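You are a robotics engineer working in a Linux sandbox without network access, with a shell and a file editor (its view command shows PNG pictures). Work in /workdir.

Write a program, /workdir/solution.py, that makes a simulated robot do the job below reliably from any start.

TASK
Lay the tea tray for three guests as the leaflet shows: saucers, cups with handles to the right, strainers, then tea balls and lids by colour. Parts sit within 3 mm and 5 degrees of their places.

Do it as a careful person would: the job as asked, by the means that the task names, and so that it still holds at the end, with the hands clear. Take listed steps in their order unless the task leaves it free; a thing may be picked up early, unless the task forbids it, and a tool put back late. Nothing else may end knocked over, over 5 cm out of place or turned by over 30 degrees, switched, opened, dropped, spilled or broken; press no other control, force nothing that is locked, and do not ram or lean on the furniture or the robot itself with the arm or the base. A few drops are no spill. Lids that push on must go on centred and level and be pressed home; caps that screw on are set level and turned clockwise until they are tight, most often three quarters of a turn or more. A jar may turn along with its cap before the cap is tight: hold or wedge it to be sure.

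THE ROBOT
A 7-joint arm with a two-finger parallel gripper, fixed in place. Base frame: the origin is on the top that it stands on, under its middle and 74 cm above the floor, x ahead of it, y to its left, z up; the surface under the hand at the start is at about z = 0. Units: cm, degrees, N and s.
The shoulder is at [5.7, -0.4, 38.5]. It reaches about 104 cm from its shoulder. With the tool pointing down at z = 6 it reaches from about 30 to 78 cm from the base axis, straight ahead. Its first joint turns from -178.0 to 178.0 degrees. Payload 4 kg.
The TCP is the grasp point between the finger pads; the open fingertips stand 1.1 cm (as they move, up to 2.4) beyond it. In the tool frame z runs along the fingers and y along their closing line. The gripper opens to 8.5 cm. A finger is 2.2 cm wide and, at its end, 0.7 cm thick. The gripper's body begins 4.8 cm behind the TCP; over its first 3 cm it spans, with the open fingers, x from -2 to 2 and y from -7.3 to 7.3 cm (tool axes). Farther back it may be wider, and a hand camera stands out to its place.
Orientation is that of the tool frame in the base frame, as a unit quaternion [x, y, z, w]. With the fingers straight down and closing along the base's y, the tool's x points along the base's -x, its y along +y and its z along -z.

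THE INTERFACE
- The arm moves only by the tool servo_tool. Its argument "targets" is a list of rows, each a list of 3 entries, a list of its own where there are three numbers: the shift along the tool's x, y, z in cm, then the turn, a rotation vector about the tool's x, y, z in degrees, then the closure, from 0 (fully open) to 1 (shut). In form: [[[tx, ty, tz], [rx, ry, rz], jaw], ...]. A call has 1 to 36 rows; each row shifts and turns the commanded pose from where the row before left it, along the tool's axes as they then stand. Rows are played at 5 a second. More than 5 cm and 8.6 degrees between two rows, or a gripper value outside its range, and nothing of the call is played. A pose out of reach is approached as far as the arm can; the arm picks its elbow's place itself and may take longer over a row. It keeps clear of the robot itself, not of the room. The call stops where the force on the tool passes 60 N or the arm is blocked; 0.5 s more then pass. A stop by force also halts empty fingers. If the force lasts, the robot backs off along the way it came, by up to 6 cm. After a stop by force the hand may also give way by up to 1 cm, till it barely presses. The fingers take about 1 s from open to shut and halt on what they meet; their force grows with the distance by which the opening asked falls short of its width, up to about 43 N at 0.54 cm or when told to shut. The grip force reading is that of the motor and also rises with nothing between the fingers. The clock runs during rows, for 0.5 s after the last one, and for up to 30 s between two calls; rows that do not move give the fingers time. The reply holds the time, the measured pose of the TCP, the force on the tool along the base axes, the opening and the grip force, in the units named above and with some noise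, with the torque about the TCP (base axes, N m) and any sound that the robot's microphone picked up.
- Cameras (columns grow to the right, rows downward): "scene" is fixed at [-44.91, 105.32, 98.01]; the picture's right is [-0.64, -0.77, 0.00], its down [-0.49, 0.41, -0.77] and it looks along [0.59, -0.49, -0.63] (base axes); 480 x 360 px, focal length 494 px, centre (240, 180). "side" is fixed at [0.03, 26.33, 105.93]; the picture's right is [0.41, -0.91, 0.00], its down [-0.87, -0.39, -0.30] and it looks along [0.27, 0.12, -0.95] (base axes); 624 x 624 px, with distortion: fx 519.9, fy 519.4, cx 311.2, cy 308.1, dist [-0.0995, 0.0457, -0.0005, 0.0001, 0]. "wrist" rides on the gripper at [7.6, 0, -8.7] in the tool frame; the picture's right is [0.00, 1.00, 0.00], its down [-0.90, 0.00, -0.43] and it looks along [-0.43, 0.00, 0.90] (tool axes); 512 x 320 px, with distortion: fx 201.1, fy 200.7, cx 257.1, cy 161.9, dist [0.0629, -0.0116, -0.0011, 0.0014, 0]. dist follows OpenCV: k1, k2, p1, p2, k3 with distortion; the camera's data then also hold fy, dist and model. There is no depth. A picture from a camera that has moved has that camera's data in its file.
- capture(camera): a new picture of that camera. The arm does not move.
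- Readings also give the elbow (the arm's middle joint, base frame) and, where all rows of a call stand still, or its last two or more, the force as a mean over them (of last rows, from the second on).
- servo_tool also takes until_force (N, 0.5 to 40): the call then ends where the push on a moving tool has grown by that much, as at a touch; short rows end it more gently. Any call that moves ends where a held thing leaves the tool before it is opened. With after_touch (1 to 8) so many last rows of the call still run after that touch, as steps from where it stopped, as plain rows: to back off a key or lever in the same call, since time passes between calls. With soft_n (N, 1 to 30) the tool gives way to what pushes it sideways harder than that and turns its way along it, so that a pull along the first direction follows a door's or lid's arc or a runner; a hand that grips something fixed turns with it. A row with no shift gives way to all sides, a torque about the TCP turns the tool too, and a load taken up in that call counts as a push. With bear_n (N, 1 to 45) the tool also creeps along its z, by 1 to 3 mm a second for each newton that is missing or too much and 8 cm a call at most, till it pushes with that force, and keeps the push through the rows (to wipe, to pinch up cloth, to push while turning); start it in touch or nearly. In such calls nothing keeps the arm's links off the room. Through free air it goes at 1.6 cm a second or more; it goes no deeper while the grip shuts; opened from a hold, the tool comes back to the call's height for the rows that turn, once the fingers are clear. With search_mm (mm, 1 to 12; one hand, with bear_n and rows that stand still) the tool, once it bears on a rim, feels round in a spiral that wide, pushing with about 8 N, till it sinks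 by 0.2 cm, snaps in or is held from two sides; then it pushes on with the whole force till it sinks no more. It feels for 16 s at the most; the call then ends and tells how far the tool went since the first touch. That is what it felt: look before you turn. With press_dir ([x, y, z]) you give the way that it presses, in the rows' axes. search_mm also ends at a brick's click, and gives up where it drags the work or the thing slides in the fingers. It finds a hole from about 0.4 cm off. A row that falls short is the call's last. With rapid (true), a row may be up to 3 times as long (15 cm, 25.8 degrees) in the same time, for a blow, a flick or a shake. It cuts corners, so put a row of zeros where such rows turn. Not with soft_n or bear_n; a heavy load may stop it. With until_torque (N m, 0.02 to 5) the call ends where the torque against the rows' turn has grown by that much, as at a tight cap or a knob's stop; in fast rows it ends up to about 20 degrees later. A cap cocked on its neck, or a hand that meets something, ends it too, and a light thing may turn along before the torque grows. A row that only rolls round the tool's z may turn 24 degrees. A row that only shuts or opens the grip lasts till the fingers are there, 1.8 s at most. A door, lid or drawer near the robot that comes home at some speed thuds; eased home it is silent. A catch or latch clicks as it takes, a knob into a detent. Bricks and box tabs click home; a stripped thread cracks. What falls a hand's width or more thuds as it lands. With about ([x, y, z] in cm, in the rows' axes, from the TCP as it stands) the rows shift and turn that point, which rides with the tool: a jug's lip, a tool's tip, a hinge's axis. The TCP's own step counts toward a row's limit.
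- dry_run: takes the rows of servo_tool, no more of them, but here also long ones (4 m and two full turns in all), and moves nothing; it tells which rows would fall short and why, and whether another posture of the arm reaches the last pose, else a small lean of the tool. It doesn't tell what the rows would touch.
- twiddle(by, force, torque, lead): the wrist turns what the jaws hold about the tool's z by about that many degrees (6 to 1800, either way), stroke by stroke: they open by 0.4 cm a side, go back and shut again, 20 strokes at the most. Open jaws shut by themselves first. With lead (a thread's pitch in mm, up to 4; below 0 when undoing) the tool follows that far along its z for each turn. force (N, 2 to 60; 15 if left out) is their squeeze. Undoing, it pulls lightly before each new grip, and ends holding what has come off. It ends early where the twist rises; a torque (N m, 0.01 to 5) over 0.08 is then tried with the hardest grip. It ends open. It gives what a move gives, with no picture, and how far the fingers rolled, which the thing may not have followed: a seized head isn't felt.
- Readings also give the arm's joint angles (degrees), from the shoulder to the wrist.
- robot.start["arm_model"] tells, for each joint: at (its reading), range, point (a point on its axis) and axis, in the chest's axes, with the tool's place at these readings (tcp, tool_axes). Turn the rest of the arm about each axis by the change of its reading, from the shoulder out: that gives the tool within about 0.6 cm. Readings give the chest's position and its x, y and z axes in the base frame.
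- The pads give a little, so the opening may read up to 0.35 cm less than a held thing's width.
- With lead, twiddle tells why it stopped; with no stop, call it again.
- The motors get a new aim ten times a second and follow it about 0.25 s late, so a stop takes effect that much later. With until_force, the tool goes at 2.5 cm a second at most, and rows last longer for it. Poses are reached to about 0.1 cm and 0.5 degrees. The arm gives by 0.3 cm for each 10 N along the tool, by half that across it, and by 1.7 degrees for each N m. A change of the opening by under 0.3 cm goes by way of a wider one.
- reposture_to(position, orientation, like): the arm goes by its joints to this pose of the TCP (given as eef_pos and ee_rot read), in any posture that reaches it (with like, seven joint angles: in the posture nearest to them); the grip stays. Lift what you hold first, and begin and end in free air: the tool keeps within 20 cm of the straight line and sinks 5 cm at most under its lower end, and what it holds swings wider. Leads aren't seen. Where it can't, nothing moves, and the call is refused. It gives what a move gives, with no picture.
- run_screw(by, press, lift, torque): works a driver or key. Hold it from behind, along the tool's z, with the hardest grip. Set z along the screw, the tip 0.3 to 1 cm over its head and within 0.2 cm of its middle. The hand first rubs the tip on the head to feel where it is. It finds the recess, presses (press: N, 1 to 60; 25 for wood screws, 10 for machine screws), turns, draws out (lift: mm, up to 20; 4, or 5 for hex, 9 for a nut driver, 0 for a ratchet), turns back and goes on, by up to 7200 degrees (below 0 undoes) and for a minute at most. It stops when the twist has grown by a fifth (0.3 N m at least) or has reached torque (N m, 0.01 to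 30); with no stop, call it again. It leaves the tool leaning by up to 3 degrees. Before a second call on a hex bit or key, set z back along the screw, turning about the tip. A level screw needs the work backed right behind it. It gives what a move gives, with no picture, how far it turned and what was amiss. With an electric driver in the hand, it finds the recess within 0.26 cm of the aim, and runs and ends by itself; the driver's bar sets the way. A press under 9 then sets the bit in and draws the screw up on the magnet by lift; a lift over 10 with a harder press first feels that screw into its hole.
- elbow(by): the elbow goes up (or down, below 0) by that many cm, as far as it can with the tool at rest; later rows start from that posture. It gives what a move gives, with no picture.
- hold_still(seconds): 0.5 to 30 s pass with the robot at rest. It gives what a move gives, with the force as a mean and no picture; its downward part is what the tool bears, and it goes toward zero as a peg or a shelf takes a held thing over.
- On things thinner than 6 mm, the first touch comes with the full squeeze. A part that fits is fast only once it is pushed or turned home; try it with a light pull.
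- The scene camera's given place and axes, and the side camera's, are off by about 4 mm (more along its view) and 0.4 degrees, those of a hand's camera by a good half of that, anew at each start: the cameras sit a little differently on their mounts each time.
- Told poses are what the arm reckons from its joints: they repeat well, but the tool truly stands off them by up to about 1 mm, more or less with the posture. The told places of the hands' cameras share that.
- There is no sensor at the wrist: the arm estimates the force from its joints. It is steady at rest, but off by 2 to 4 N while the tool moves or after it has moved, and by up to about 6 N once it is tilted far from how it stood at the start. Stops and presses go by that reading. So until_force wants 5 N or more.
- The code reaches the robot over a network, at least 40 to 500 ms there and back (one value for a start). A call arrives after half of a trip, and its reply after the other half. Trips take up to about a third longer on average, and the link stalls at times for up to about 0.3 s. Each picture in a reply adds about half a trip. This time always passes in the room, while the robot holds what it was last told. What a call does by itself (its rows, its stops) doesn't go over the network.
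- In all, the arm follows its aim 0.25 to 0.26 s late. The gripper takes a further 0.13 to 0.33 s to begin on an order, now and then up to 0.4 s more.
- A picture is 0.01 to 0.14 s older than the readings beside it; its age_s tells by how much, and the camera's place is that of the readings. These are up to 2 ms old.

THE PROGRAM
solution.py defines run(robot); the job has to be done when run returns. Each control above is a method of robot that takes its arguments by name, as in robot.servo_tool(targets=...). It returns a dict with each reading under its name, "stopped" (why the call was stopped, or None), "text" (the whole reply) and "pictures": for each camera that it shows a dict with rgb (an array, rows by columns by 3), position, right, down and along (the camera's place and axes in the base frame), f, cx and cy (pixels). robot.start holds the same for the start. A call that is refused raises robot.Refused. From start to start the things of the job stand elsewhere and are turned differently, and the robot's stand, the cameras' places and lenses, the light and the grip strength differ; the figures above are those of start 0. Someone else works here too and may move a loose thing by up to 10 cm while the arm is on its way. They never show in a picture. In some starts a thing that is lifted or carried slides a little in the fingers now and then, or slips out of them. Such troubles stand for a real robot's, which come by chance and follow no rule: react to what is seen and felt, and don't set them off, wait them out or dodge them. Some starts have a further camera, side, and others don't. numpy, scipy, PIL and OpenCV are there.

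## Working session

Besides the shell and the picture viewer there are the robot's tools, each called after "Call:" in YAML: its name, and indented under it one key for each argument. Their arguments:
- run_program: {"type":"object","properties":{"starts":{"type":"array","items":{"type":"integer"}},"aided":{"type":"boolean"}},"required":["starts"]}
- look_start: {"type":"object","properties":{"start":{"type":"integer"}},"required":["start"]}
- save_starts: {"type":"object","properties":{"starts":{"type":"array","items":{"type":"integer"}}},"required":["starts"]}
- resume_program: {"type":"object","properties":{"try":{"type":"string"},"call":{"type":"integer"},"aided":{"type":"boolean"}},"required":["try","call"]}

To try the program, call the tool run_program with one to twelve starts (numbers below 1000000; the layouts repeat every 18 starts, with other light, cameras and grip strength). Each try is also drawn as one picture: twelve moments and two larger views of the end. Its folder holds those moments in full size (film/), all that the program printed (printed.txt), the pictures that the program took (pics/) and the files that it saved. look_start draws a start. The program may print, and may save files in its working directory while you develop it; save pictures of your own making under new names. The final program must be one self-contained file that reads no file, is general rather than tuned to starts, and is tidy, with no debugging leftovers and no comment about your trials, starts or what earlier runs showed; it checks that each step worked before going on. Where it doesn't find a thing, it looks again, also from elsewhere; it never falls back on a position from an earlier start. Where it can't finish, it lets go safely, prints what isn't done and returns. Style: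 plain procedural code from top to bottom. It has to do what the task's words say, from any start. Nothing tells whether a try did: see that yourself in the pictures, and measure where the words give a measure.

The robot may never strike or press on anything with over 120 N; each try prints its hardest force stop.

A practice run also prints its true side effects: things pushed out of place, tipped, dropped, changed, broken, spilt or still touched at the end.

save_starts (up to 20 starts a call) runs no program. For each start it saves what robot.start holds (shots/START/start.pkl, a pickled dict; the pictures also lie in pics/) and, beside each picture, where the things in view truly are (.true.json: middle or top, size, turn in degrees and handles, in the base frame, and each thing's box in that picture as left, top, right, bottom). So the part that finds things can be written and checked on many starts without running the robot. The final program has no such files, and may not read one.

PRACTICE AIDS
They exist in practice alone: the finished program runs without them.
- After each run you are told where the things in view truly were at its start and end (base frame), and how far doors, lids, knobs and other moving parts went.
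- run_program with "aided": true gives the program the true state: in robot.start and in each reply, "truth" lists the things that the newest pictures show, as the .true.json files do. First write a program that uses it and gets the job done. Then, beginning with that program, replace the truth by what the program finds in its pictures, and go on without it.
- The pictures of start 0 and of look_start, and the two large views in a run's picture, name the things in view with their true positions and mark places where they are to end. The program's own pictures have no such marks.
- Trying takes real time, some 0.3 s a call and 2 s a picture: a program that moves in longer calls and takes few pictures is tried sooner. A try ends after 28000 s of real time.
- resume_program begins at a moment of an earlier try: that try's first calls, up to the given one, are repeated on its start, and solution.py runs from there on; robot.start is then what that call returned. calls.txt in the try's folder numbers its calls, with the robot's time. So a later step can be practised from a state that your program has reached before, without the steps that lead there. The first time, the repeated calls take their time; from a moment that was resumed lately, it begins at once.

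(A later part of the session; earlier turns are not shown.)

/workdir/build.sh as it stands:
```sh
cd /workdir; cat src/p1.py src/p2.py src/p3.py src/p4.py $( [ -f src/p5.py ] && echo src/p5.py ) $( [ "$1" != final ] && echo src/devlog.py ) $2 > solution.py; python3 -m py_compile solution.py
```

```bash
cd /workdir && sh build.sh dev && wc -l src/*.py solution.py && cat src/p1.py
```

```text
    17 src/collect.py
    74 src/devlog.py
   394 src/p1.py
   331 src/p2.py
   276 src/p3.py
   334 src/p4.py
   221 src/p5.py
    14 src/x1.py
    31 src/x2.py
  1630 solution.py
  3322 total
"""Lay the tea tray for three guests: saucers, cups, strainers, tea balls and lids.

Units are cm, degrees and N. A pose is a 4 x 4 matrix in the base frame. A part's own frame
has its origin in the middle of its foot, z along its axis and, on a cup, x towards the
handle. The tray's frame has x to the right and y towards the leaflet.
"""
from collections import Counter
from contextlib import suppress
from types import SimpleNamespace

import cv2
import numpy as np
from scipy.spatial.transform import Rotation

# ---------------------------------------------------------------- the set and the robot

COLOURS = ("yellow", "red", "green")  # from left to right, as on the leaflet
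RING_X = (-10.4, 0.0, 10.4)
TRAY_HALF = (16.25, 5.75)
TRAY_WALL, TRAY_FLOOR, TRAY_TOP = 0.5, 0.6, 3.0
MAT_TOP = 0.9

RADIUS = {"saucer": 4.4, "cup": 3.0, "strainer": 2.9, "ball": 1.3, "lid": 3.0}
HEIGHT = {"saucer": 2.0, "cup": 7.2, "strainer": 4.5, "ball": 2.6, "lid": 3.4}
# Each part rests on the one named, with its foot this far above that one's, and sinks in so deep.
RESTS = {"saucer": ("tray", TRAY_FLOOR, 0.45), "cup": ("saucer", 0.8, 1.2),
         "strainer": ("cup", 3.55, 3.65), "ball": ("strainer", 0.4, 4.1), "lid": ("strainer", 3.85, 0.65)}
PLAY = 0.1  # so far off the middle of its support a part still goes in
# What the hand keeps clear of, as cylinders: radius, from height, to height.
BULK = {"saucer": [(4.4, 1.1, 2.0), (2.6, 0, 1.1)], "cup": [(3.0, 0, 7.2)],
        "strainer": [(2.9, 3.7, 4.5), (2.55, 0, 3.7)], "ball": [(1.3, 0.5, 2.1), (1.0, 0, 2.6)],
        "lid": [(3.0, 0, 1.4), (2.0, 0, 1.85), (0.8, 0, 3.4)]}
HANDLE_BOX = ((2.9, -0.45, 1.9), (5.5, 0.45, 6.4))

# Furniture of the work place as boxes, round the spot where the tray is first seen.
MAT_BOX = ((-41.3, -21.7, -1), (41.3, 10.7, MAT_TOP))
FURNITURE = [((-99, -99, -9), (150, 99, 0)),  # table
             ((-99, 31.5, 0), (150, 99, 99)),  # wall
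             ((-99, 9, 63), (150, 99, 99)),  # shelf
             ((49.8, -3, 0), (150, 12, 5)), ((50, 4.7, 0), (61.5, 10.6, 15)),  # conference set
             ((65, 11, 0), (150, 99, 32))]
LEAFLET_HALF, LEAFLET_HEIGHT, LEAFLET_FOOT, LEAFLET_LEAN = 21.0, 31.0, 12.0, 29
STAND = [((-13, -13.5, 0), (12.5, 21.5, 10.3)), ((1, -5, 0), (11, 5, 44))]  # base frame

SHOULDER = np.array([6.0, 0.0, 38.5])
WRIST_BACK = 31.0  # from the TCP back to the wrist's middle joint
REACH = (25.5, 72.3)  # from the shoulder to that joint
LENS = np.array([7.57, 0.0, -8.71])  # the wrist camera in the tool frame
FULL_GAP = 8.5
UP = np.array([0.0, 0.0, 1.0])


class Trouble(Exception):
    """A step did not work."""


# ---------------------------------------------------------------- geometry

def unit(v):
    return v / np.maximum(np.linalg.norm(v, axis=-1, keepdims=True), 1e-9)


def limited(v, most):
    return unit(v) * min(np.linalg.norm(v), most)


def shift(x=0.0, y=0.0, z=0.0):
    pose = np.eye(4)
    pose[:3, 3] = x, y, z
    return pose


def turn(x=0.0, y=0.0, z=0.0):
    pose = np.eye(4)
    pose[:3, :3] = cv2.Rodrigues(np.radians([float(x), float(y), float(z)]))[0]
    return pose


def inverse(pose):
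    return np.linalg.inv(pose)


def apply(pose, points):
    return np.asarray(points, float) @ pose[:3, :3].T + pose[:3, 3]


def turn_of(pose):
    return np.degrees(Rotation.from_matrix(pose[..., :3, :3]).as_rotvec())


def bearing(v):
    return np.degrees(np.arctan2(v[..., 1], v[..., 0]))


def wrap(angle):
    return (angle + 180) % 360 - 180


def tilt_of(pose):
    return np.degrees(np.arccos(np.clip(pose[2, 2], -1, 1)))


def flat_gap(a, b):
    return np.linalg.norm(np.asarray(a)[..., :2] - np.asarray(b)[..., :2], axis=-1)


def swing_to(start, end):
    """The smallest rotation that takes one direction to another."""
    axis = np.cross(start, end)
    return turn(*unit(axis) * np.degrees(np.arctan2(np.linalg.norm(axis), start @ end)))


def between(a, b, share):
    pose = a @ turn(*turn_of(inverse(a) @ b) * share)
    pose[:3, 3] = a[:3, 3] + (b[:3, 3] - a[:3, 3]) * share
    return pose


def circle(radius, height, count=72):
    angles = np.arange(count) * 2 * np.pi / count
    return np.stack([radius * np.cos(angles), radius * np.sin(angles), np.full(count, height)], 1)


def hand_down(side, lean=0.0):
    """Fingers down, the camera at bearing `side`, the fingertips swung towards it by `lean`."""
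    return turn(z=side) @ turn(x=180) @ turn(y=lean)


def middle(kind, pose):
    return apply(pose, [0, 0, HEIGHT[kind] / 2])


# ---------------------------------------------------------------- clearance and reach

def fingertip(gap):
    """How far the fingertips stand beyond the TCP at this opening."""
    return np.sqrt(5.75 ** 2 - (gap / 2 - 0.55) ** 2) - 3.3


def finger_balls(gap, side):
    """One finger with its linkage as balls (x, y, z, radius) in the tool frame."""
    tip = fingertip(gap)
    pad = [(x, gap / 2 + y, tip - back, 0) for x in (-1.1, 0, 1.1)
           for back, thick in ((0, 0.75), (0.9, 0.8), (1.8, 1.15), (2.7, 1.6), (3.7, 2.2))
           for y in (0, thick)]
    links = [(x, (1 - k) * (gap / 2 + 2.2) + k * (5.3 + gap / 10),
              (1 - k) * (tip - 5.1) - k * (7.3 + gap / 6), 1.0)
             for x in (-1, 1) for k in np.linspace(0, 1, 4)]
    return np.array(pad + links) * [1, side, 1, 1]


def hand_balls(*gaps):
    body = [(0, 0, -10, 4.2), (0, 0, -14, 4.3), (-4.5, 0, -11.5, 2.3), (8.2, 0, -10, 2.3)]
    body += [(0, 0, z, 4.6) for z in (-18, -22, -26, -30, -33)]
    body += [(5.8, y, -17, 2.8) for y in (-2.5, 0, 2.5)]
    return np.vstack([body] + [finger_balls(gap, side) for gap in gaps for side in (-1, 1)])


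def part_balls(kind, pose):
    """Points on a part's surface, in the form of hand_balls."""
    points = [circle(r, h, 12) for r, *ends in BULK[kind] for h in ends]
    if kind == "cup":
        points += [circle(3.0, 3.6, 12), [(5.5, 0, h) for h in (2.2, 4.2, 6.2)]]
    return np.pad(apply(pose, np.vstack(points)), ((0, 0), (0, 1)))


def loaded_balls(job, *gaps):
    """The hand as it is now and at these openings, with what it holds."""
    balls = hand_balls(job.now["finger_gap"], *gaps)
    return np.vstack([balls, part_balls(job.held.kind, job.grip)]) if job.held else balls


def box(pose, corners):
    low, high = np.array(corners, float)
    return inverse(pose @ shift(*(low + high) / 2)), (high - low) / 2


def solids_of(parts):
    """Solids are (inverse pose, half sizes) of boxes and cylinders."""
    cylinders = [(inverse(part.pose @ shift(z=(low + high) / 2)), np.array([r, (high - low) / 2]))
                 for part in parts for r, low, high in BULK[part.kind]]
    return cylinders + [box(part.pose, HANDLE_BOX) for part in parts if part.kind == "cup"]


def tray_solids(job):
    (x, y), wall = TRAY_HALF, TRAY_WALL
    boards = [((-x, -y, 0), (x, y, TRAY_FLOOR))]
    boards += [((-x, low, 0), (x, low + wall, TRAY_TOP)) for low in (-y, y - wall)]
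    boards += [((low, -y, 0), (low + wall, y, TRAY_TOP)) for low in (-x, x - wall)]
    return [box(job.tray, corners) for corners in boards]


def resting(job, but=None):
    """The parts that rest in a known place."""
    return [part for part in job.parts
            if part.pose is not None and part is not job.held and part is not but]


def obstacles(job, but=None):
    """All that the hand could meet."""
    solids = [box(np.eye(4), corners) for corners in STAND]
    solids += [box(job.room, corners) for corners in FURNITURE + [MAT_BOX]]
    solids += [box(job.room @ job.leaflet, ((-LEAFLET_HALF, -0.3, 0), (LEAFLET_HALF, 30, LEAFLET_HEIGHT)))]
    return solids + tray_solids(job) + solids_of(resting(job, but))


def distance(solids, points, enough=9.0):
    """How far each point is from the nearest solid, below zero inside one."""
    flat = points.reshape(-1, 3).T.astype(np.float32)
    least = np.full(flat.shape[1], enough, np.float32)
    for frame, half in solids:
        local = np.abs(frame[:3, :3].astype(np.float32) @ flat + frame[:3, 3:].astype(np.float32))
        if len(half) == 2:
            local = np.stack([np.sqrt(local[0] ** 2 + local[1] ** 2), local[2]])
        over = local - half[:, None].astype(np.float32)
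        away = np.sqrt((np.maximum(over, 0) ** 2).sum(0)) + np.minimum(over.max(0), 0)
        least = np.minimum(least, away)
    return least.reshape(points.shape[:-1])


def clearance(solids, balls, poses):
    """For each pose, the least distance of the balls from the solids."""
    poses = np.asarray(poses).reshape(-1, 4, 4)
    points = np.einsum("nij,kj->nki", poses[:, :3, :3], balls[:, :3]) + poses[:, None, :3, 3]
    return (distance(solids, points) - balls[:, 3]).min(1)


def strain(poses):
    """How awkward each tool pose is for the arm; 10 and more is out of reach."""
    poses = np.asarray(poses).reshape(-1, 4, 4)
    wrist = poses[:, :3, 3] - WRIST_BACK * poses[:, :3, 2] - SHOULDER
    span, radius = np.linalg.norm(wrist, axis=1), np.linalg.norm(wrist[:, :2], axis=1)
    twist = np.abs(wrap(bearing(poses[:, :3, 0]) - bearing(poses[:, :3, 3] - SHOULDER)))
    inward = -np.einsum("ni,ni->n", poses[:, :2, 2], unit(wrist[:, :2]))
    out = (span > REACH[1]) | (radius < REACH[0]) | (twist > 160) | (inward > 0.8 - span / 150)
    edge = np.maximum(span - REACH[1] + 3, 0) + np.maximum(REACH[0] + 2 - radius, 0)
    return 10 * out + 0.1 * edge + np.maximum(twist - 100, 0) / 60 + twist / 900


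# ---------------------------------------------------------------- moving

def tool_pose(job):
    pose = shift(*job.now["eef_pos"])
    pose[:3, :3] = Rotation.from_quat(job.now["ee_rot"]).as_matrix()
    return pose


def closure(gap):
    return float(np.interp(gap, [0, 2.13, 4.23, 6.44, 8.12, FULL_GAP], [1, 0.75, 0.5, 0.25, 0.056, 0]))


def paced(path, step):
    """Poses along a path, one a row, that ease in and out."""
    path = np.asarray(path)
    lengths = np.linalg.norm(np.diff(path[:, :3, 3], axis=0), axis=1)
    turns = np.linalg.norm(turn_of(inverse(path[:-1]) @ path[1:]), axis=1)
    marks = np.r_[0, np.cumsum(np.maximum(lengths / step, turns / min(8, 4 * step)) + 1e-9)]
    ramp = 3 if step > 2 else 2 if step > 0.5 else 1
    count = int(np.ceil(marks[-1])) + ramp - 1
    speeds = np.minimum(ramp, np.minimum(np.arange(count) + 1, count - np.arange(count)))
    places = np.interp(np.cumsum(speeds) / speeds.sum() * marks[-1], marks, np.arange(len(path)))
    starts = np.minimum(places.astype(int), len(path) - 2)
    return [between(path[i], path[i + 1], place - i) for i, place in zip(starts, places)]


def play(job, poses, **options):
    """Send the poses as rows. Tells why the arm stopped early, or None."""
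    poses = np.array([tool_pose(job)] + list(poses))
    steps = inverse(poses[:-1]) @ poses[1:]
    rows = [[step[:3, 3].tolist(), angles.tolist(), job.jaw]
            for step, angles in zip(steps, turn_of(steps))]
    for first in range(0, len(rows), 36):
        job.now = job.robot.servo_tool(targets=rows[first:first + 36], **options)
        if job.now["stopped"]:
            if job.held and "left the tool" in job.now["stopped"]:
                job.held.pose = job.held = None
            return job.now["stopped"]
    return None


def follow(job, legs, step=4.0):
    """Go along paths through free air and come to rest at the end."""
    poses = [pose for leg in legs for pose in paced(leg, step)]
    stopped = play(job, poses + poses[-1:] * 2)
    missed = np.linalg.norm(tool_pose(job)[:3, 3] - poses[-1][:3, 3])
    if stopped or missed > 0.8:
        raise Trouble(stopped or f"the arm fell {missed:.1f} cm short")


def move(job, goal, step=2.0):
    follow(job, [[tool_pose(job), goal]], step)


def set_gap(job, gap):
    job.jaw = closure(gap)
    play(job, [tool_pose(job)])


def polar(pose):
    """Bearing, radius and height round the first joint, with the hand's twist and lean."""
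    place = pose[:3, 3] - SHOULDER * [1, 1, 0]
    local = turn(z=-bearing(place)) @ pose
    lean = swing_to(-UP, local[:3, 2])
    twist = bearing((lean.T @ local)[:3, 0])
    return np.r_[bearing(place), np.hypot(*place[:2]), place[2], twist, turn_of(lean)[:2]]


def from_polar(around, radius, height, twist, lean_x, lean_y):
    return (shift(*SHOULDER[:2]) @ turn(z=around) @ shift(radius, 0, height)
            @ turn(lean_x, lean_y) @ hand_down(twist))


def route(job, goal, pull, detour):
    """Tool poses round the base to the goal, pulled to a middling radius or bent away from the tray."""
    start, end = polar(tool_pose(job)), polar(goal)
    if abs(start[3]) > 150 and start[3] * job.now["joint angles"][6] < 0:
        start[3] -= 360 * np.sign(start[3])
    way = np.linspace(start, end, 33)
    bow = np.minimum(1, np.sin(np.linspace(0, np.pi, 33)) * 1.5)[:, None]
    way[:, 1:2] += pull * bow * (40 - way[:, 1:2])
    way[:, 4:] *= 1 - pull * bow
    if job.held:
        way[1:-1, 2] = min(start[2], end[2])
    poses = np.array([from_polar(*values) for values in way])
    poses[:, :3, 3] -= detour * bow * job.room[:3, 1]
    return poses


def lift_clear(poses, solids, balls, wanted):
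    """Raise a route where it comes too near the solids, with ramps before and after."""
    low = np.arange(len(poses))
    for _ in range(22):
        low = low[clearance(solids, balls, poses[low]) < wanted]
        poses[low, 2, 3] += 1
    along = np.r_[0, np.cumsum(flat_gap(poses[1:, :3, 3], poses[:-1, :3, 3]) + 0.2)]
    ramps = 1.5 * np.maximum(np.abs(along[:, None] - along) - 2.5, 0)
    poses[:, 2, 3] = (poses[:, 2, 3] - ramps).max(1)
    return poses


def travel(job, goal, gap=None):
    """Go to the goal by the lowest way that is clear."""
    here = tool_pose(job)
    balls = loaded_balls(job) if gap is None else loaded_balls(job, gap)
    solids = obstacles(job)
    wanted = min(1.8, clearance(solids, balls, [here, goal]).min() - 0.1)
    bends = [(0, 0), (0.4, 0), (0.8, 0)] + [(0, 5), (0, 10), (0, 16)] * bool(job.held)
    plans = []
    for pull, detour in bends:
        arc = lift_clear(route(job, goal, pull, detour), solids, balls, wanted)
        ends = [between(a, b, k) for a, b in ((here, arc[0]), (arc[-1], goal)) for k in (0.3, 0.6)]
        span = np.linalg.norm(arc[:, :3, 3] - WRIST_BACK * arc[:, :3, 2] - SHOULDER, axis=1)
        room = min(wanted, clearance(solids, balls, [*arc, *ends]).min())
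        room -= 2 * max(0, span.max() - REACH[1] - 0.5, REACH[0] - 0.7 - span.min())
        plans.append((arc[:, 2, 3].mean() + 3 * pull + detour / 8 - 10 * room, room, arc))
    _, room, arc = min(plans, key=lambda plan: plan[0])
    if room < min(wanted, 0.2):
        raise Trouble("there is no clear way for the hand")
    if gap is not None:
        job.jaw = closure(gap)
    legs = [[here, arc[0]], arc, [arc[-1], goal]]
    follow(job, [leg for leg in legs if leg is arc or abs(leg[0][2, 3] - leg[1][2, 3]) > 0.01],
           3.0 if job.held else 4.0)


def unwind(job):
    """If the arm has twisted itself, take it up and back to the posture that it started in."""
    angles, (around, _, _, twist, *_) = np.array(job.now["joint angles"]), polar(tool_pose(job))
    elbow = apply(turn(z=-around), job.now["elbow"] - SHOULDER)
    to_limits = np.abs(angles[:, None] - job.home["arm_model"]["range"])
    if angles[5] > 0 and abs(elbow[1]) < 22 and to_limits.min() > 3:
        return
    with suppress(Trouble):
        travel(job, from_polar(around, 38, 35, twist, 0, 0))
    if tool_pose(job)[2, 3] > 24:
        job.now = job.robot.reposture_to(position=job.home["eef_pos"], orientation=job.home["ee_rot"],
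                                         like=job.home["joint angles"])


def view_pose(job, point, distance, side=None):
    """A tool pose from which the wrist camera sees the point, if possible from bearing `side`."""
    aim = unit(np.array([-0.2, 0, 1]))
    ways = [(s, lean) for s in range(0, 360, 15) for lean in (0, -12, 12, -24, 24, 36)]
    poses = np.array([shift(*point) @ hand_down(*way) @ shift(*-(LENS + aim * distance))
                      for way in ways])
    sides, leans = np.array(ways).T
    if side is None:
        side = bearing(tool_pose(job)[:3, 0])
    room = clearance(obstacles(job), loaded_balls(job), poses)
    cost = strain(poses) + np.abs(leans) / 40 + np.abs(wrap(sides - side)) / 60
    cost += 2 * np.maximum(3 - room, 0) + 10 * (room < 1)
    if cost.min() >= 10:
        raise Trouble("the camera cannot get there")
    return poses[cost.argmin()]
```

```bash
cd /workdir && cat src/p2.py src/p3.py
```

```text
# ---------------------------------------------------------------- pictures

def revolved(*profile):
    return np.vstack([circle(r, h) for r, h in profile])


def ball_points(radius, count):
    return revolved(*[(radius * np.cos(a), radius * np.sin(a))
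                      for a in np.linspace(-1.5, 1.5, count)])


HANDLE_LINE = [(2.9, 0, 5.98), (4.65, 0, 5.82), (4.93, 0, 5.5), (5.05, 0, 5.1), (4.98, 0, 3.8),
               (4.77, 0, 3.18), (3.7, 0, 2.7), (2.9, 0, 2.5)]
# What the camera sees of a part: convex pieces for its outline, and rims (radius, height,
# +1 if the part lies within that circle, -1 if it lies round it).
PIECES = {"saucer": [revolved((4.4, 1.92), (4.4, 2.0), (2.2, 0.55)), revolved((2.5, 0), (2.5, 0.45))],
          "cup": [revolved((2.1, 0), (3.0, 1.4), (3.0, 7.2))]
          + [np.vstack([ball_points(0.39, 7)[::4] + end for end in ends])
             for ends in zip(HANDLE_LINE, HANDLE_LINE[1:])],
          "strainer": [revolved((2.92, 3.7), (2.87, 4.5)), revolved((2.15, 0), (2.55, 0.4), (2.55, 3.7))],
          "ball": [ball_points(1.28, 21)[::2] + [0, 0, 1.3]],
          "lid": [revolved((2.95, 0.7), (3.01, 1.05), (2.1, 1.6), (0.6, 1.85)),
                  revolved((0.55, 1.85), (0.77, 2.5), (0.77, 3.05), (0.5, 3.4))]}
RIMS = {"cup": [(2.66, 7.2, -1)], "strainer": [(2.31, 4.5, -1), (2.85, 4.5, 1)]}
# Each colour's hue window and full strength, in the plane of log(R / G) and log(G / B).
HUES = {"red": ((-45, -25, 25, 42), 0.6), "bamboo": ((38, 50, 64, 72), 0.6),
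        "yellow": ((58, 70, 92, 104), 0.65), "green": ((95, 108, 165, 180), 0.24)}
PAINT = {"red": (1, -0.6, -0.4), "yellow": (0.3, 0.5, -0.8), "green": (-1.2, 1.8, -0.6)}
RING_RADIUS, RING_HEIGHT, RING_WIDTH, RING_RISE = 2.8, 0.75, 0.55, 0.4


def chroma(rgb):
    logs = np.log(rgb + 4)
    return logs[..., :2] - logs[..., 1:]


def grey_of(pictures):
    """The colour cast of a camera, from the grey things in its pictures."""
    rgb = np.vstack([cv2.blur(p["rgb"], (3, 3))[::3, ::3].reshape(-1, 3) for p in pictures]).astype(float)
    tints = chroma(rgb)
    return np.median(tints[(np.linalg.norm(tints, axis=1) < 0.35) & (rgb.mean(1) > 45)], axis=0)


def camera_pose(picture):
    pose = shift(*picture["position"])
    pose[:3, :3] = Rotation.from_matrix(
        np.stack([picture["right"], picture["down"], picture["along"]], 1)).as_matrix()
    return pose


def make_view(picture, grey):
    raw = picture["rgb"].astype(np.float32)
    tint = chroma(cv2.GaussianBlur(raw, (0, 0), 0.9)) - grey
    hue, strength = bearing(tint), np.linalg.norm(tint, axis=-1)
    tones = {name: np.float32(np.interp(hue, window, [0, 1, 1, 0])
                              * np.clip(1.25 * strength / full - 0.25, 0, 1))
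             for name, (window, full) in HUES.items()}
    tones[None] = np.log(cv2.GaussianBlur(raw.min(-1), (0, 0), 0.6) + 8)
    return SimpleNamespace(
        picture=picture, pose=camera_pose(picture), rgb=cv2.GaussianBlur(raw, (0, 0), 0.6), tones=tones,
        balance=np.exp([-grey[0], 0, grey[1]]),
        focal=np.array([picture["f"], picture.get("fy", picture["f"])]),
        centre=np.array([picture["cx"], picture["cy"]]),
        dist=np.array(picture.get("dist", np.zeros(5)), float),
        free=np.pad(np.ones(np.array(raw.shape[:2]) - 4, np.float32), 2))


def project(view, points, pose=None):
    local = apply(inverse(view.pose if pose is None else pose), points)
    depth = np.maximum(local[..., 2], 1e-3)
    x, y = local[..., 0] / depth, local[..., 1] / depth
    k1, k2, p1, p2, k3 = view.dist
    r2 = np.minimum(x * x + y * y, 3.0)
    gain = 1 + r2 * (k1 + r2 * (k2 + r2 * k3))
    x, y = np.clip(x, -9, 9), np.clip(y, -9, 9)
    bent = np.stack([x * gain + 2 * p1 * x * y + p2 * (r2 + 2 * x * x),
                     y * gain + 2 * p2 * x * y + p1 * (r2 + 2 * y * y)], -1)
    return bent * view.focal + view.centre


def point_at(view, pixel, height):
    """Where the sight line through a pixel meets a level plane."""
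    matrix = np.array([[view.focal[0], 0, view.centre[0]], [0, view.focal[1], view.centre[1]], [0, 0, 1]])
    line = cv2.undistortPoints(np.array([[pixel]], float), matrix, view.dist).ravel()
    line = view.pose[:3, :3] @ np.r_[line, 1]
    return view.pose[:3, 3] + line * (height - view.pose[2, 3]) / min(line[2], -0.05)


def sample(image, pixels):
    grid = np.asarray(pixels, np.float32)
    grid = grid[None] if grid.ndim == 2 else grid
    values = cv2.remap(image, grid, None, cv2.INTER_LINEAR) if grid.size else np.zeros(0)
    return values.reshape(np.shape(pixels)[:-1] + image.shape[2:])


def uncovered(view, blocks):
    """A mask of the pixels that these blocks on the hand do not cover."""
    covered = np.zeros(view.free.shape, np.uint8)
    for block in blocks:
        hull = cv2.convexHull(project(view, apply(view.tool, block)).round().astype(np.int32))
        cv2.fillConvexPoly(covered, hull, 1)
    return cv2.dilate(covered, np.ones((9, 9), np.uint8)) == 0


def changed(view, **fields):
    return SimpleNamespace(**{**vars(view), **fields})


def wrist_view(job, picture, gap):
    """A view that knows what covers it.

    Its mask `frame` leaves out the palm and what the hand holds, `free` also the fingers.
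    `unloaded` is the same view with the held part left in.
    """
    view = make_view(picture, job.grey)
    view.tool = shift(*-job.camera_offset) @ view.pose @ inverse(job.told_mount)
    view.pose, view.gap = view.tool @ job.mount, gap
    palm = [(x, y, z) for x in (-2, 2) for y in (-3, 3) for z in (-5.5, -7)]
    fingers = []
    for side in (-1, 1):
        balls = finger_balls(gap, side)
        pad, links = balls[balls[:, 3] == 0, :3], balls[balls[:, 3] > 0, :3]
        root = pad[pad[:, 2] < pad[:, 2].min() + 0.1]
        knuckle = [(x, side * y, z) for x in (-2, 2)
                   for y, z in ((gap / 2 + 0.2, fingertip(gap) - 4.3), (1.0, -7.0))]
        fingers += [pad, np.vstack([root, knuckle, links + [0.6, side, 0], links - [0.6, 0, 0]])]
    view.frame = view.free * uncovered(view, [palm])
    view.free = view.frame * uncovered(view, fingers)
    load = uncovered(view, [apply(job.grip, piece) for piece in PIECES[job.held.kind]] if job.held else [])
    return changed(view, frame=view.frame * load, free=view.free * load, unloaded=view)


def look(job):
    picture = job.robot.capture(camera="wrist")["pictures"]["wrist"]
    return wrist_view(job, picture, job.now["finger_gap"])


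# ---------------------------------------------------------------- fitting shapes to edges

def normals_of(pixels, ahead):
    along = unit(ahead - pixels)
    return np.stack([along[:, 1], -along[:, 0]], 1)


def rim_points(view, pose, radius, height, side):
    points = circle(radius, height, 60)
    pixels = project(view, apply(pose, points))
    normals = normals_of(np.roll(pixels, 1, 0), np.roll(pixels, -1, 0))
    return points, normals * side * np.sign((normals * (pixels - pixels.mean(0))).sum())


def outline(view, kind, pose):
    """Points on a part's visible edges, in its frame, with normals in the picture that point off it."""
    hulls = []
    for piece in PIECES[kind]:
        pixels = project(view, apply(pose, piece))
        order = cv2.convexHull(pixels.astype(np.float32), returnPoints=False).ravel()
        order = np.r_[order, order[0]]
        hulls.append((piece[order], pixels[order], normals_of(pixels[order[:-1]], pixels[order[1:]])))
    eye = apply(inverse(pose), view.pose[:3, 3])
    steepness = unit(eye - [0, 0, HEIGHT[kind]])[2]
    found = []
    for piece, pixels, normals in hulls:
        marks = np.r_[0, np.cumsum(np.linalg.norm(np.diff(pixels, axis=0), axis=1))]
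        places = np.linspace(0, marks[-1], int(np.clip(marks[-1] / 2.5, 16, 160)), endpoint=False)
        index = np.minimum(np.searchsorted(marks, places, side="right") - 1, len(normals) - 1)
        points = np.stack([np.interp(places, marks, piece[:, i]) for i in range(3)], 1)
        probes = project(view, apply(pose, points)) + 1.5 * normals[index]
        free = np.ones(len(points), bool)
        if kind in RIMS and steepness > 0.5:  # from above, a glossy wall mirrors what it stands on
            free = (points[:, 2] > HEIGHT[kind] - 0.5) | (np.hypot(points[:, 0], points[:, 1]) > 3.4)
        for other, corners, outward in hulls:
            if other is not piece:
                free &= (probes @ outward.T - (corners[:-1] * outward).sum(1)).max(1) > 0.5
        found.append((points[free], normals[index][free]))
    if steepness > 0.3:
        found += [rim_points(view, pose, *rim) for rim in RIMS.get(kind, [])]
    return np.vstack([p for p, _ in found]), np.vstack([n for _, n in found])


def in_sight(view, points, blockers):
    """Which points are in the picture and hidden by neither the hand nor a solid."""
    pixels, local = project(view, points), apply(inverse(view.tool), points)
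    between_pads = (np.abs(local[:, 1]) < view.gap / 2 + 0.2) & (local[:, 2] > -2.5)
    seen = np.where(between_pads, sample(view.frame, pixels), sample(view.free, pixels)) > 0.99
    if blockers:
        steps = np.r_[0.5:4:0.35, 4:14:0.7][:, None, None]
        rays = points + steps * unit(view.pose[:3, 3] - points)
        seen &= (distance(blockers, rays) > np.minimum(0.08 * steps[..., 0] - 0.05, 0.25)).all(0)
    return seen


def strongest(scores, offsets, reach):
    """Offset and height of the best peak in each row, nearer ones preferred."""
    inner = scores[:, 1:-1]
    peaks = (inner >= scores[:, :-2]) & (inner >= scores[:, 2:])
    best = (inner * peaks * np.exp(-0.7 * (offsets[1:-1] / reach) ** 2)).argmax(1) + 1
    left, top, right = (scores[np.arange(len(best)), best + k] for k in (-1, 0, 1))
    part = np.clip((left - right) / np.minimum(2 * (left - 2 * top + right), -1e-6), -0.5, 0.5)
    return offsets[best] + part * (offsets[1] - offsets[0]), top * peaks.any(1)


def find_edges(view, part, pixels, normals, reach):
    """How far along each normal the part's edge is, and how clear it is, from 0 to 1."""
    offsets = np.arange(-reach - 0.5, reach + 0.6, 0.5)

    def along(image, extra):
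        return sample(image, pixels[:, None] + (offsets + extra)[:, None] * normals[:, None])

    change = along(view.rgb, -0.75) - along(view.rgb, 0.75)
    scores = np.linalg.norm(change, axis=-1)
    if part.colour:
        tone = view.tones[part.colour]
        drop = np.maximum(along(tone, -0.8), along(tone, -2.0)) - 0.8 * along(tone, 3.0)
        paint = np.maximum((change * view.balance) @ PAINT[part.colour], 0)
        scores = scores ** 0.6 * (3 * paint) ** 0.4 * np.clip(7 * drop - 0.3, 0, 1)
    elif part.kind == "saucer":
        scores = np.maximum(change.min(-1), 0) * 1.7
    offset, top = strongest(scores, offsets, reach)
    return offset, np.clip(top / 12, 0, 1)


def leeway(view, pose):
    """The pixels that count as one unit of misfit: more than one where a thing is near."""
    return max(1, view.focal[0] / np.linalg.norm(view.pose[:3, 3] - pose[:3, 3]) / 10)


def solve(residuals, weights, values, spread, scale):
    """Two robust Gauss-Newton steps; `spread` says how far each value may be from zero."""
    for _ in range(2):
        now = residuals(values)
        slopes = np.stack([(residuals(values + 0.01 * e) - now) / 0.01 for e in np.eye(len(values))], 1)
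        weight = weights / (1 + (now / scale) ** 2) / (2 * scale) ** 2
        matrix = slopes.T @ (slopes * weight[:, None]) + np.diag(1 / spread ** 2)
        values = values - np.linalg.solve(matrix, slopes.T @ (weight * now) + values / spread ** 2)
    return values


def fit(part, guess, views, spread, reaches=(8, 5, 3, 2), blockers=(), axes=np.eye(4)):
    """The pose near `guess` that puts the part's outline on edges, and how well it does.

    `spread` is how far the pose may shift (cm) and turn (degrees) along `axes`. The score is
    the share of the visible outline that lies on edges; `seen` counts whole outlines in sight.
    """
    frame = axes.copy()
    frame[:3, 3] = middle(part.kind, guess)
    within = inverse(frame) @ guess

    def posed(values):
        return frame @ shift(*values[:3]) @ turn(*values[3:]) @ within

    def matches(reach):
        pose, found, seen = posed(values), [], 0
        for view in views:
            if sample(view.free, project(view, apply(pose, PIECES[part.kind][0][::9]))).max() > 0:
                points, normals = outline(view, part.kind, pose)
                keep = in_sight(view, apply(pose, points), blockers)
                if keep.mean() > 0.2:
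                    points, normals, seen = points[keep], normals[keep], seen + keep.mean()
                    pixels = project(view, apply(pose, points))
                    offset, weight = find_edges(view, part, pixels, normals, reach)
                    found.append((view, points, normals / leeway(view, frame),
                                  pixels + offset[:, None] * normals, weight))
        return found, seen

    def residuals(trial):
        pose = posed(trial)
        return np.concatenate([((project(view, apply(pose, points)) - edges) * normals).sum(1)
                               for view, points, normals, edges, _ in pairs])

    values, spread = np.zeros(6), np.array(spread, float)
    for reach in reaches:
        pairs, seen = matches(reach)
        if not pairs:
            return SimpleNamespace(pose=guess, score=0.0, seen=0.0)
        weights = np.concatenate([pair[4] for pair in pairs])
        values = solve(residuals, weights, values, spread, max(0.5, reach / 4))
    score = np.mean(np.minimum(1.5 * weights, 1) * np.exp(-(residuals(values) / 1.3) ** 2))
    return SimpleNamespace(pose=posed(values), score=score, seen=seen)


def ring_matches(view, tray, reach, blockers=()):
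    """Points on the tray's three dark rings, their normals, where they show, and how clearly."""
    rims = [rim_points(view, tray @ shift(x), RING_RADIUS, RING_HEIGHT, 1) for x in RING_X]
    points = np.vstack([rim[0] + [x, 0, 0] for rim, x in zip(rims, RING_X)])
    normals = np.vstack([rim[1] for rim in rims])
    world = apply(tray, points)
    pixels = project(view, world)
    outward = unit(points - np.repeat(RING_X, 60)[:, None] * [1, 0, 0] - RING_HEIGHT * UP)
    half = sum(np.abs(((project(view, apply(tray, points + step)) - pixels) * normals).sum(1))
               for step in (outward * RING_WIDTH / 2, UP * RING_RISE / 2))[:, None]
    offsets = np.arange(-reach - 0.5, reach + 0.6, 0.5)
    red = np.ascontiguousarray(view.rgb[..., 0])

    def along(extra):
        return sample(red, pixels[:, None] + (offsets + extra)[..., None] * normals[:, None])

    blur = 1 + half / 4
    inner, outer = along(-half - blur) - along(-half + blur), along(half + blur) - along(half - blur)
    scores = np.sqrt(np.maximum(inner, 0) * np.maximum(outer, 0))
    offset, top = strongest(scores, offsets, reach)
    keep = in_sight(view, world, blockers)
    return (points, normals / leeway(view, tray), pixels + offset[:, None] * normals,
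            np.clip(top / 12, 0, 1) * keep, keep)


def fit_tray(job, guess, views, spread, reaches, blockers=()):
    """Fit the tray's pose (x, y, z, turn) and, with six more spreads, the camera's seat."""
    def poses(values):
        seat = shift(*values[4:7]) @ turn(*values[7:]) if len(values) > 4 else np.eye(4)
        return guess @ shift(*values[:3]) @ turn(z=values[3]), job.mount @ seat

    def residuals(trial):
        tray, mount = poses(trial)
        return np.concatenate([((project(view, apply(tray, points), view.tool @ mount) - edges)
                                * normals).sum(1) for view, (points, normals, edges, *_) in zip(views, pairs)])

    values, spread = np.zeros(len(spread)), np.array(spread, float)
    for reach in reaches:
        tray, mount = poses(values)
        for view in views:
            view.pose = view.tool @ mount
        pairs = [ring_matches(view, tray, reach, blockers) for view in views]
        weights = np.concatenate([pair[3] for pair in pairs])
        values = solve(residuals, weights, values, spread, max(0.5, reach / 4))
    count = sum(pair[4].sum() for pair in pairs)
    score = np.sum(np.minimum(1.5 * weights, 1) * np.exp(-(residuals(values) / 1.3) ** 2)) / max(count, 1)
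    tray, mount = poses(values)
    return SimpleNamespace(pose=tray, mount=mount, score=score, seen=count / 60)


# ---------------------------------------------------------------- finding things

# Two circles on or round each part; the first shows more of its colour than the second.
# Height, first radius, second radius.
BANDS = {"cup": (7.2, 2.8, 1.9), "lid": (1.1, 2.2, 3.7), "strainer": (4.5, 2.6, 2.0),
         "saucer": (2.0, 3.8, 4.9), "ball": (1.3, 0.6, 2.1)}
LYING_BANDS = (3.0, 2.0, 6.0)
# Where the camera looks: x and y from the tray, distance, and its bearing from the tray's x.
TRAY_VIEWS = [(0, -4, 32, 90), (-3, 0, 23, 180), (3, 0, 23, 0)]
TABLE_VIEWS = [(32, 6, 34, 20), (32, -4, 32, 110), (0, -20, 32, 90), (-28, -10, 32, 160),
               (-30, 4, 34, 90)]
WIDER_VIEWS = [(-40, 8, 40, 150), (-35, -25, 38, 120), (-12, -16, 28, 180), (15, -14, 28, 20),
               (42, -16, 38, 60), (42, 16, 38, 60), (24, 0, 28, 70)]
LAST_VIEWS = [(-5, 0, 30, 170), (5, 0, 30, 10)]
GOOD = 0.55  # the least score of a fit that is believed
STIFF = 1e-3


def name_of(part):
    return f"{part.colour} {part.kind}" if part.colour else part.kind


def laid(job, kind, place):
    return next((part for part in job.parts if part.kind == kind and part.place == place), None)


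def ring_of(job, place):
    return apply(job.tray, [RING_X[place], 0, 0])


def goal_of(job, kind, place, drift=0.0):
    """Where to set a part so that it ends over the ring, as far as its support allows."""
    below, height, _ = RESTS[kind]
    base = ring_of(job, place)
    if below != "tray":
        support = laid(job, below, place)
        base = (support.pose if support else goal_of(job, below, place))[:3, 3]
    aside = limited((ring_of(job, place) - drift - base) * [1, 1, 0], 3 * PLAY if kind == "ball" else PLAY)
    return shift(*base + aside + height * UP) @ turn(z=bearing(job.tray[:3, 0]))


def level_grid(xs, ys):
    return np.stack([*np.meshgrid(xs, ys), np.zeros((len(ys), len(xs)))], -1)


def spot_tray(views):
    """The best match of the tray's shape to what is bamboo in the pictures, and its score."""
    points = level_grid(np.arange(-60, 105, 0.5), np.arange(-100, 100, 0.5)) + [0, 0, 2.2]
    bamboo = np.max([sample(view.tones["bamboo"] * view.free, project(view, points))
                     for view in views], axis=0)
    patch = level_grid(*[np.arange(-20, 20.1, 0.5)] * 2)
    best = 0, None
    for angle in range(0, 180, 3):
        over = (np.abs(apply(turn(z=-angle), patch)[..., :2]) - TRAY_HALF).max(-1)
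        inside, rim, margin = over < 0, (over < 0) & (over > -1.2), (over > 0.6) & (over < 2.6)
        kernel = (inside / inside.sum() + rim / rim.sum()) / 2 - margin / margin.sum()
        scores = cv2.filter2D(bamboo, -1, np.float32(kernel), borderType=cv2.BORDER_CONSTANT)
        if scores.max() > best[0]:
            x, y, _ = points.reshape(-1, 3)[scores.argmax()]
            pose = shift(x, y, MAT_TOP) @ turn(z=angle)
            best = scores.max(), pose if pose[:2, 1] @ [x, y] > 0 else pose @ turn(z=180)
    return best


def fit_leaflet(job, views):
    """Shift the leaflet so that its sides and its foot lie where the pictures turn bright."""
    corners = np.array([(-1, 0, 1), (-1, 0, 0), (1, 0, 0), (1, 0, 1)]) * [LEAFLET_HALF, 0, LEAFLET_HEIGHT]
    rim = np.vstack([np.linspace(a, b, 30)[3:-3] for a, b in zip(corners, corners[1:])])
    inward = np.repeat([(0.5, 0, 0), (0, 0, 0.8), (-0.5, 0, 0)], 24, axis=0)
    shifts = level_grid(np.arange(-5, 5, 0.2), np.arange(-2, 2, 0.2)).reshape(-1, 1, 3)
    scores = 0
    for view in views:
        inner, outer = (project(view, apply(job.room, apply(job.leaflet, points) + shifts))
                        for points in (rim + inward, rim - inward / 2))
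        rise = sample(view.tones[None], inner) - sample(view.tones[None], outer)
        scores = scores + (rise * sample(view.free, inner) * sample(view.free, outer)).sum(1)
    job.leaflet = shift(*shifts[np.argmax(scores), 0]) @ job.leaflet


def spots(job, views, colour, bands):
    """Free places on the table where the pictures show these bands, the clearest first."""
    pitch, (height, *radii) = 0.3, bands
    points = apply(job.room, level_grid(np.arange(-56, 62, pitch), np.arange(-44, 31, pitch)))
    steps = [(circle(radius / pitch, 0, 12)[:, 1::-1]).round().astype(int) for radius in radii]
    scores = []
    for ground in (0, MAT_TOP):
        layer = points + [0, 0, ground + height]
        votes, count = 0, 4
        for view in views:
            pixels = project(view, layer)
            image, free = sample(view.tones[colour], pixels), sample(view.free, pixels)
            free *= np.minimum(1, 32 / np.linalg.norm(layer - view.pose[:3, 3], axis=-1)) ** 3
            for first, second in zip(*steps):
                weight = np.minimum(np.roll(free, first, (0, 1)), np.roll(free, second, (0, 1)))
                rise = np.roll(image, first, (0, 1)) - np.roll(image, second, (0, 1))
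                votes, count = votes + weight * np.clip(3 * rise, -1, 1), count + weight
        scores.append(votes / count)
    best = np.max(scores, axis=0)
    peaks = (best >= cv2.dilate(best, np.ones((13, 13)))) & (best > 0.2)
    places = points[peaks] + np.outer(np.argmax(scores, axis=0)[peaks], [0, 0, MAT_TOP])
    places = places[np.argsort(-best[peaks])]
    return places[distance(obstacles(job), places + [0, 0, 1.3]) > 0.35]


def blockers_for(job, part, pose):
    """The solids that may hide a part at this pose. A ball shows through the mouth of what it lies in."""
    solids = []
    for other in resting(job, part):
        gap = flat_gap(other.pose[:3, 3], pose[:3, 3])
        if part.kind == "ball" and other.kind in RIMS and gap < 2:
            wall = (RIMS[other.kind][0][0] + 0.1, -1.2, 0), (3.2, 1.2, HEIGHT[other.kind])
            solids += [box(other.pose @ turn(z=angle), wall) for angle in range(0, 360, 45)]
        elif gap < 16:
            solids += solids_of([other])
    return solids


def aim_handle(part, pose, views):
    """Turn a cup about its axis so that its handle covers the most of its colour."""
    if part.kind != "cup":
        return pose
    angles = np.arange(0, 360, 4)
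    line = np.vstack([np.linspace(a, b, 4) for a, b in zip(HANDLE_LINE[1:-2], HANDLE_LINE[2:-1])])
    points = np.array([apply(pose @ turn(z=angle), line) for angle in angles])
    body = [box(pose @ turn(z=angle), ((-2.2, -2.2, 0), (2.2, 2.2, 7.2))) for angle in (0, 30, 60)]
    scores = 0
    for view in views:
        steps = np.arange(-9, 9, 0.7)[:, None, None, None]
        clear = distance(body, points + steps * unit(view.pose[:3, 3] - points)).min(0) > 0.2
        pixels = project(view, points)
        tone = sample(view.tones[part.colour], pixels)
        scores = scores + ((tone - 0.3) * clear * sample(view.free, pixels)).sum(1)
    return pose @ turn(z=angles[np.argmax(scores)])


def fit_standing(job, part, guess, views):
    """Fit a part that stands on the table, the mat or the tray, or aslant on some edge."""
    blockers = blockers_for(job, part, guess)
    twist = 8 if part.kind == "cup" else STIFF
    tilt = STIFF if part.kind == "ball" else 12
    guess = aim_handle(part, guess, views)
    free = fit(part, guess, views, [1.5, 1.5, 0.7, tilt, tilt, twist], (7, 5, 3, 2), blockers, guess)
    if free.score < GOOD / 2:
        return free
    if part.kind == "cup":
        free = fit(part, aim_handle(part, free.pose, views), views, [1, 1, 0.7, 12, 12, twist],
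                   (4, 2, 2), blockers, free.pose)
    top = apply(free.pose, [0, 0, BANDS[part.kind][0]])
    ground = MAT_TOP * (top[2] - BANDS[part.kind][0] > MAT_TOP / 2)
    if (np.abs(apply(inverse(job.tray), top)[:2]) < TRAY_HALF).all():
        ground = MAT_TOP + TRAY_FLOOR
    level = fit(part, shift(*top[:2], ground) @ turn(z=bearing(free.pose[:3, 0])), views,
                [1, 1, STIFF, STIFF, STIFF, twist], (4, 2, 2), blockers)
    aslant = tilt_of(free.pose) > 7.5 and free.score > level.score + 0.02
    return free if aslant or free.score > level.score + 0.15 else level


def shows_bare_rim(job, place, views):
    """Whether the far rim of the cup at this place shows its colour, which a strainer would hide."""
    cup, tones = goal_of(job, "cup", place), []
    rims = apply(cup, [circle(radius, HEIGHT["cup"]) for radius in (2.65, 2.83, 3.0)])
    for view in views:
        far = (rims[0] - cup[:3, 3])[:, :2] @ (cup[:2, 3] - view.pose[:2, 3]) > 0
        tone = sample(view.tones[COLOURS[place]], project(view, rims)).max(0)
        tones += list(tone[far & in_sight(view, rims[1], ())])
    return len(tones) > 0 and np.mean(tones) > 0.15


def fit_seated(job, part, place, views):
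    """Fit a part that has come down in or near one of its places on the tray."""
    goal, twist = goal_of(job, part.kind, place), 8 if part.kind == "cup" else STIFF
    if part.kind == "strainer" and (shows_bare_rim(job, place, views) or not laid(job, "cup", place)):
        return SimpleNamespace(pose=goal, score=0.0, seen=0.0)
    return fit(part, aim_handle(part, goal, views), views, [1, 1, 0.3, 3, 3, twist], (7, 5, 3, 2),
               blockers_for(job, part, goal))


def fit_lying(job, part, place, views):
    """Fit a cup or strainer that lies on its side."""
    blockers, fits = blockers_for(job, part, shift(*place)), []
    lying = turn(y=90) @ shift(z=-HEIGHT[part.kind] / 2)
    for angle in range(0, 360, 30):
        found = SimpleNamespace(pose=shift(*place + RADIUS[part.kind] * UP) @ turn(z=angle) @ lying)
        for reaches in ((12, 8, 5), (5, 3, 2)):
            guess = aim_handle(part, found.pose, views)
            axes = turn(z=bearing(guess[:3, 2]))
            found = fit(part, guess, views, [2, 2, 0.3, 8, 3, 20], reaches, blockers, axes)
        fits.append(found)
    return max(fits, key=lambda found: found.score)


def believed(found):
    return found.score > GOOD and found.seen > 0.5


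def find_parts(job, views):
    """Look through the pictures for every part whose place is not known."""
    for part in job.parts:
        if part.pose is not None:
            continue
        places = spots(job, views, part.colour, BANDS[part.kind])[:5]
        fits = [fit_standing(job, part, shift(*place), views) for place in places]
        fits += [fit_seated(job, part, place, views) for place in range(3)
                 if not laid(job, part.kind, place)]
        if part.kind in RIMS and not any(found.score > 0.7 for found in fits):
            places = spots(job, views, part.colour, LYING_BANDS)[:3]
            fits += [fit_lying(job, part, place, views) for place in places]
        taken = part.refuted + [middle(part.kind, other.pose) for other in resting(job)
                                if other.kind == part.kind]
        fits = [found for found in fits if believed(found)
                and all(np.linalg.norm(middle(part.kind, found.pose) - spot) > 2 for spot in taken)]
        if fits:
            part.pose = max(fits, key=lambda found: found.score * found.seen / (found.seen + 0.3)).pose


def look_from(job, point, distance, side=None):
    travel(job, view_pose(job, point, distance, side))
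    return look(job)


def look_round(job, places):
    views = []
    for x, y, distance, side in places:
        try:
            views.append(look_from(job, apply(job.room, [x, y, 2]), distance,
                                   side + bearing(job.room[:3, 0])))
        except Trouble as trouble:
            print(f"One view is left out: {trouble}.")
    return views


def find_tray(job):
    """Find the tray in the first pictures, or else with the wrist camera, round the base."""
    views = [make_view(picture, grey_of([picture])) for picture in job.robot.start["pictures"].values()]
    score, pose = spot_tray(views)
    for around in (0, 40, -40, 80, -80):
        if score > 0.4:
            break
        here = polar(tool_pose(job))
        there = np.array([around, 36, 30, 0, 0, 0])
        follow(job, [[from_polar(*values) for values in np.linspace(here, there, 20)]])
        score, pose = spot_tray([look(job)])
    if score <= 0.4:
        raise Trouble("the tray is not to be seen")
    job.tray, job.room = pose, shift(z=-MAT_TOP) @ pose


def survey(job):
    """Fit the tray and the wrist camera's seat, then find every part."""
    find_tray(job)
    views = look_round(job, TRAY_VIEWS[:1])
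    score, pose = spot_tray(views)
    job.tray = fit_tray(job, pose if score > 0.4 else job.tray, views, [2, 2, STIFF, 4], (10, 7, 4, 2)).pose
    if flat_gap(job.tray[:3, 3], job.room[:3, 3]) < 4:
        job.room = shift(z=-MAT_TOP) @ job.tray
    views += look_round(job, TRAY_VIEWS[1:] + TABLE_VIEWS)
    job.grey = grey_of([view.picture for view in views])
    found = fit_tray(job, job.tray, views, [2, 2, STIFF, 3] + [0.3] * 3 + [0.4] * 3, (6, 4, 3, 2, 2))
    if found.score < 0.6:
        raise Trouble("the tray's rings do not show clearly")
    job.tray, job.mount = found.pose, found.mount
    views = [wrist_view(job, view.picture, FULL_GAP) for view in views]
    fit_leaflet(job, views)
    find_parts(job, views)
    search(job, views, WIDER_VIEWS)


def search(job, views, places):
    """Look from one place after another until every part is found."""
    for place in places:
        if all(part.pose is not None for part in job.parts):
            return
        views = views + look_round(job, [place])
        find_parts(job, views)
```

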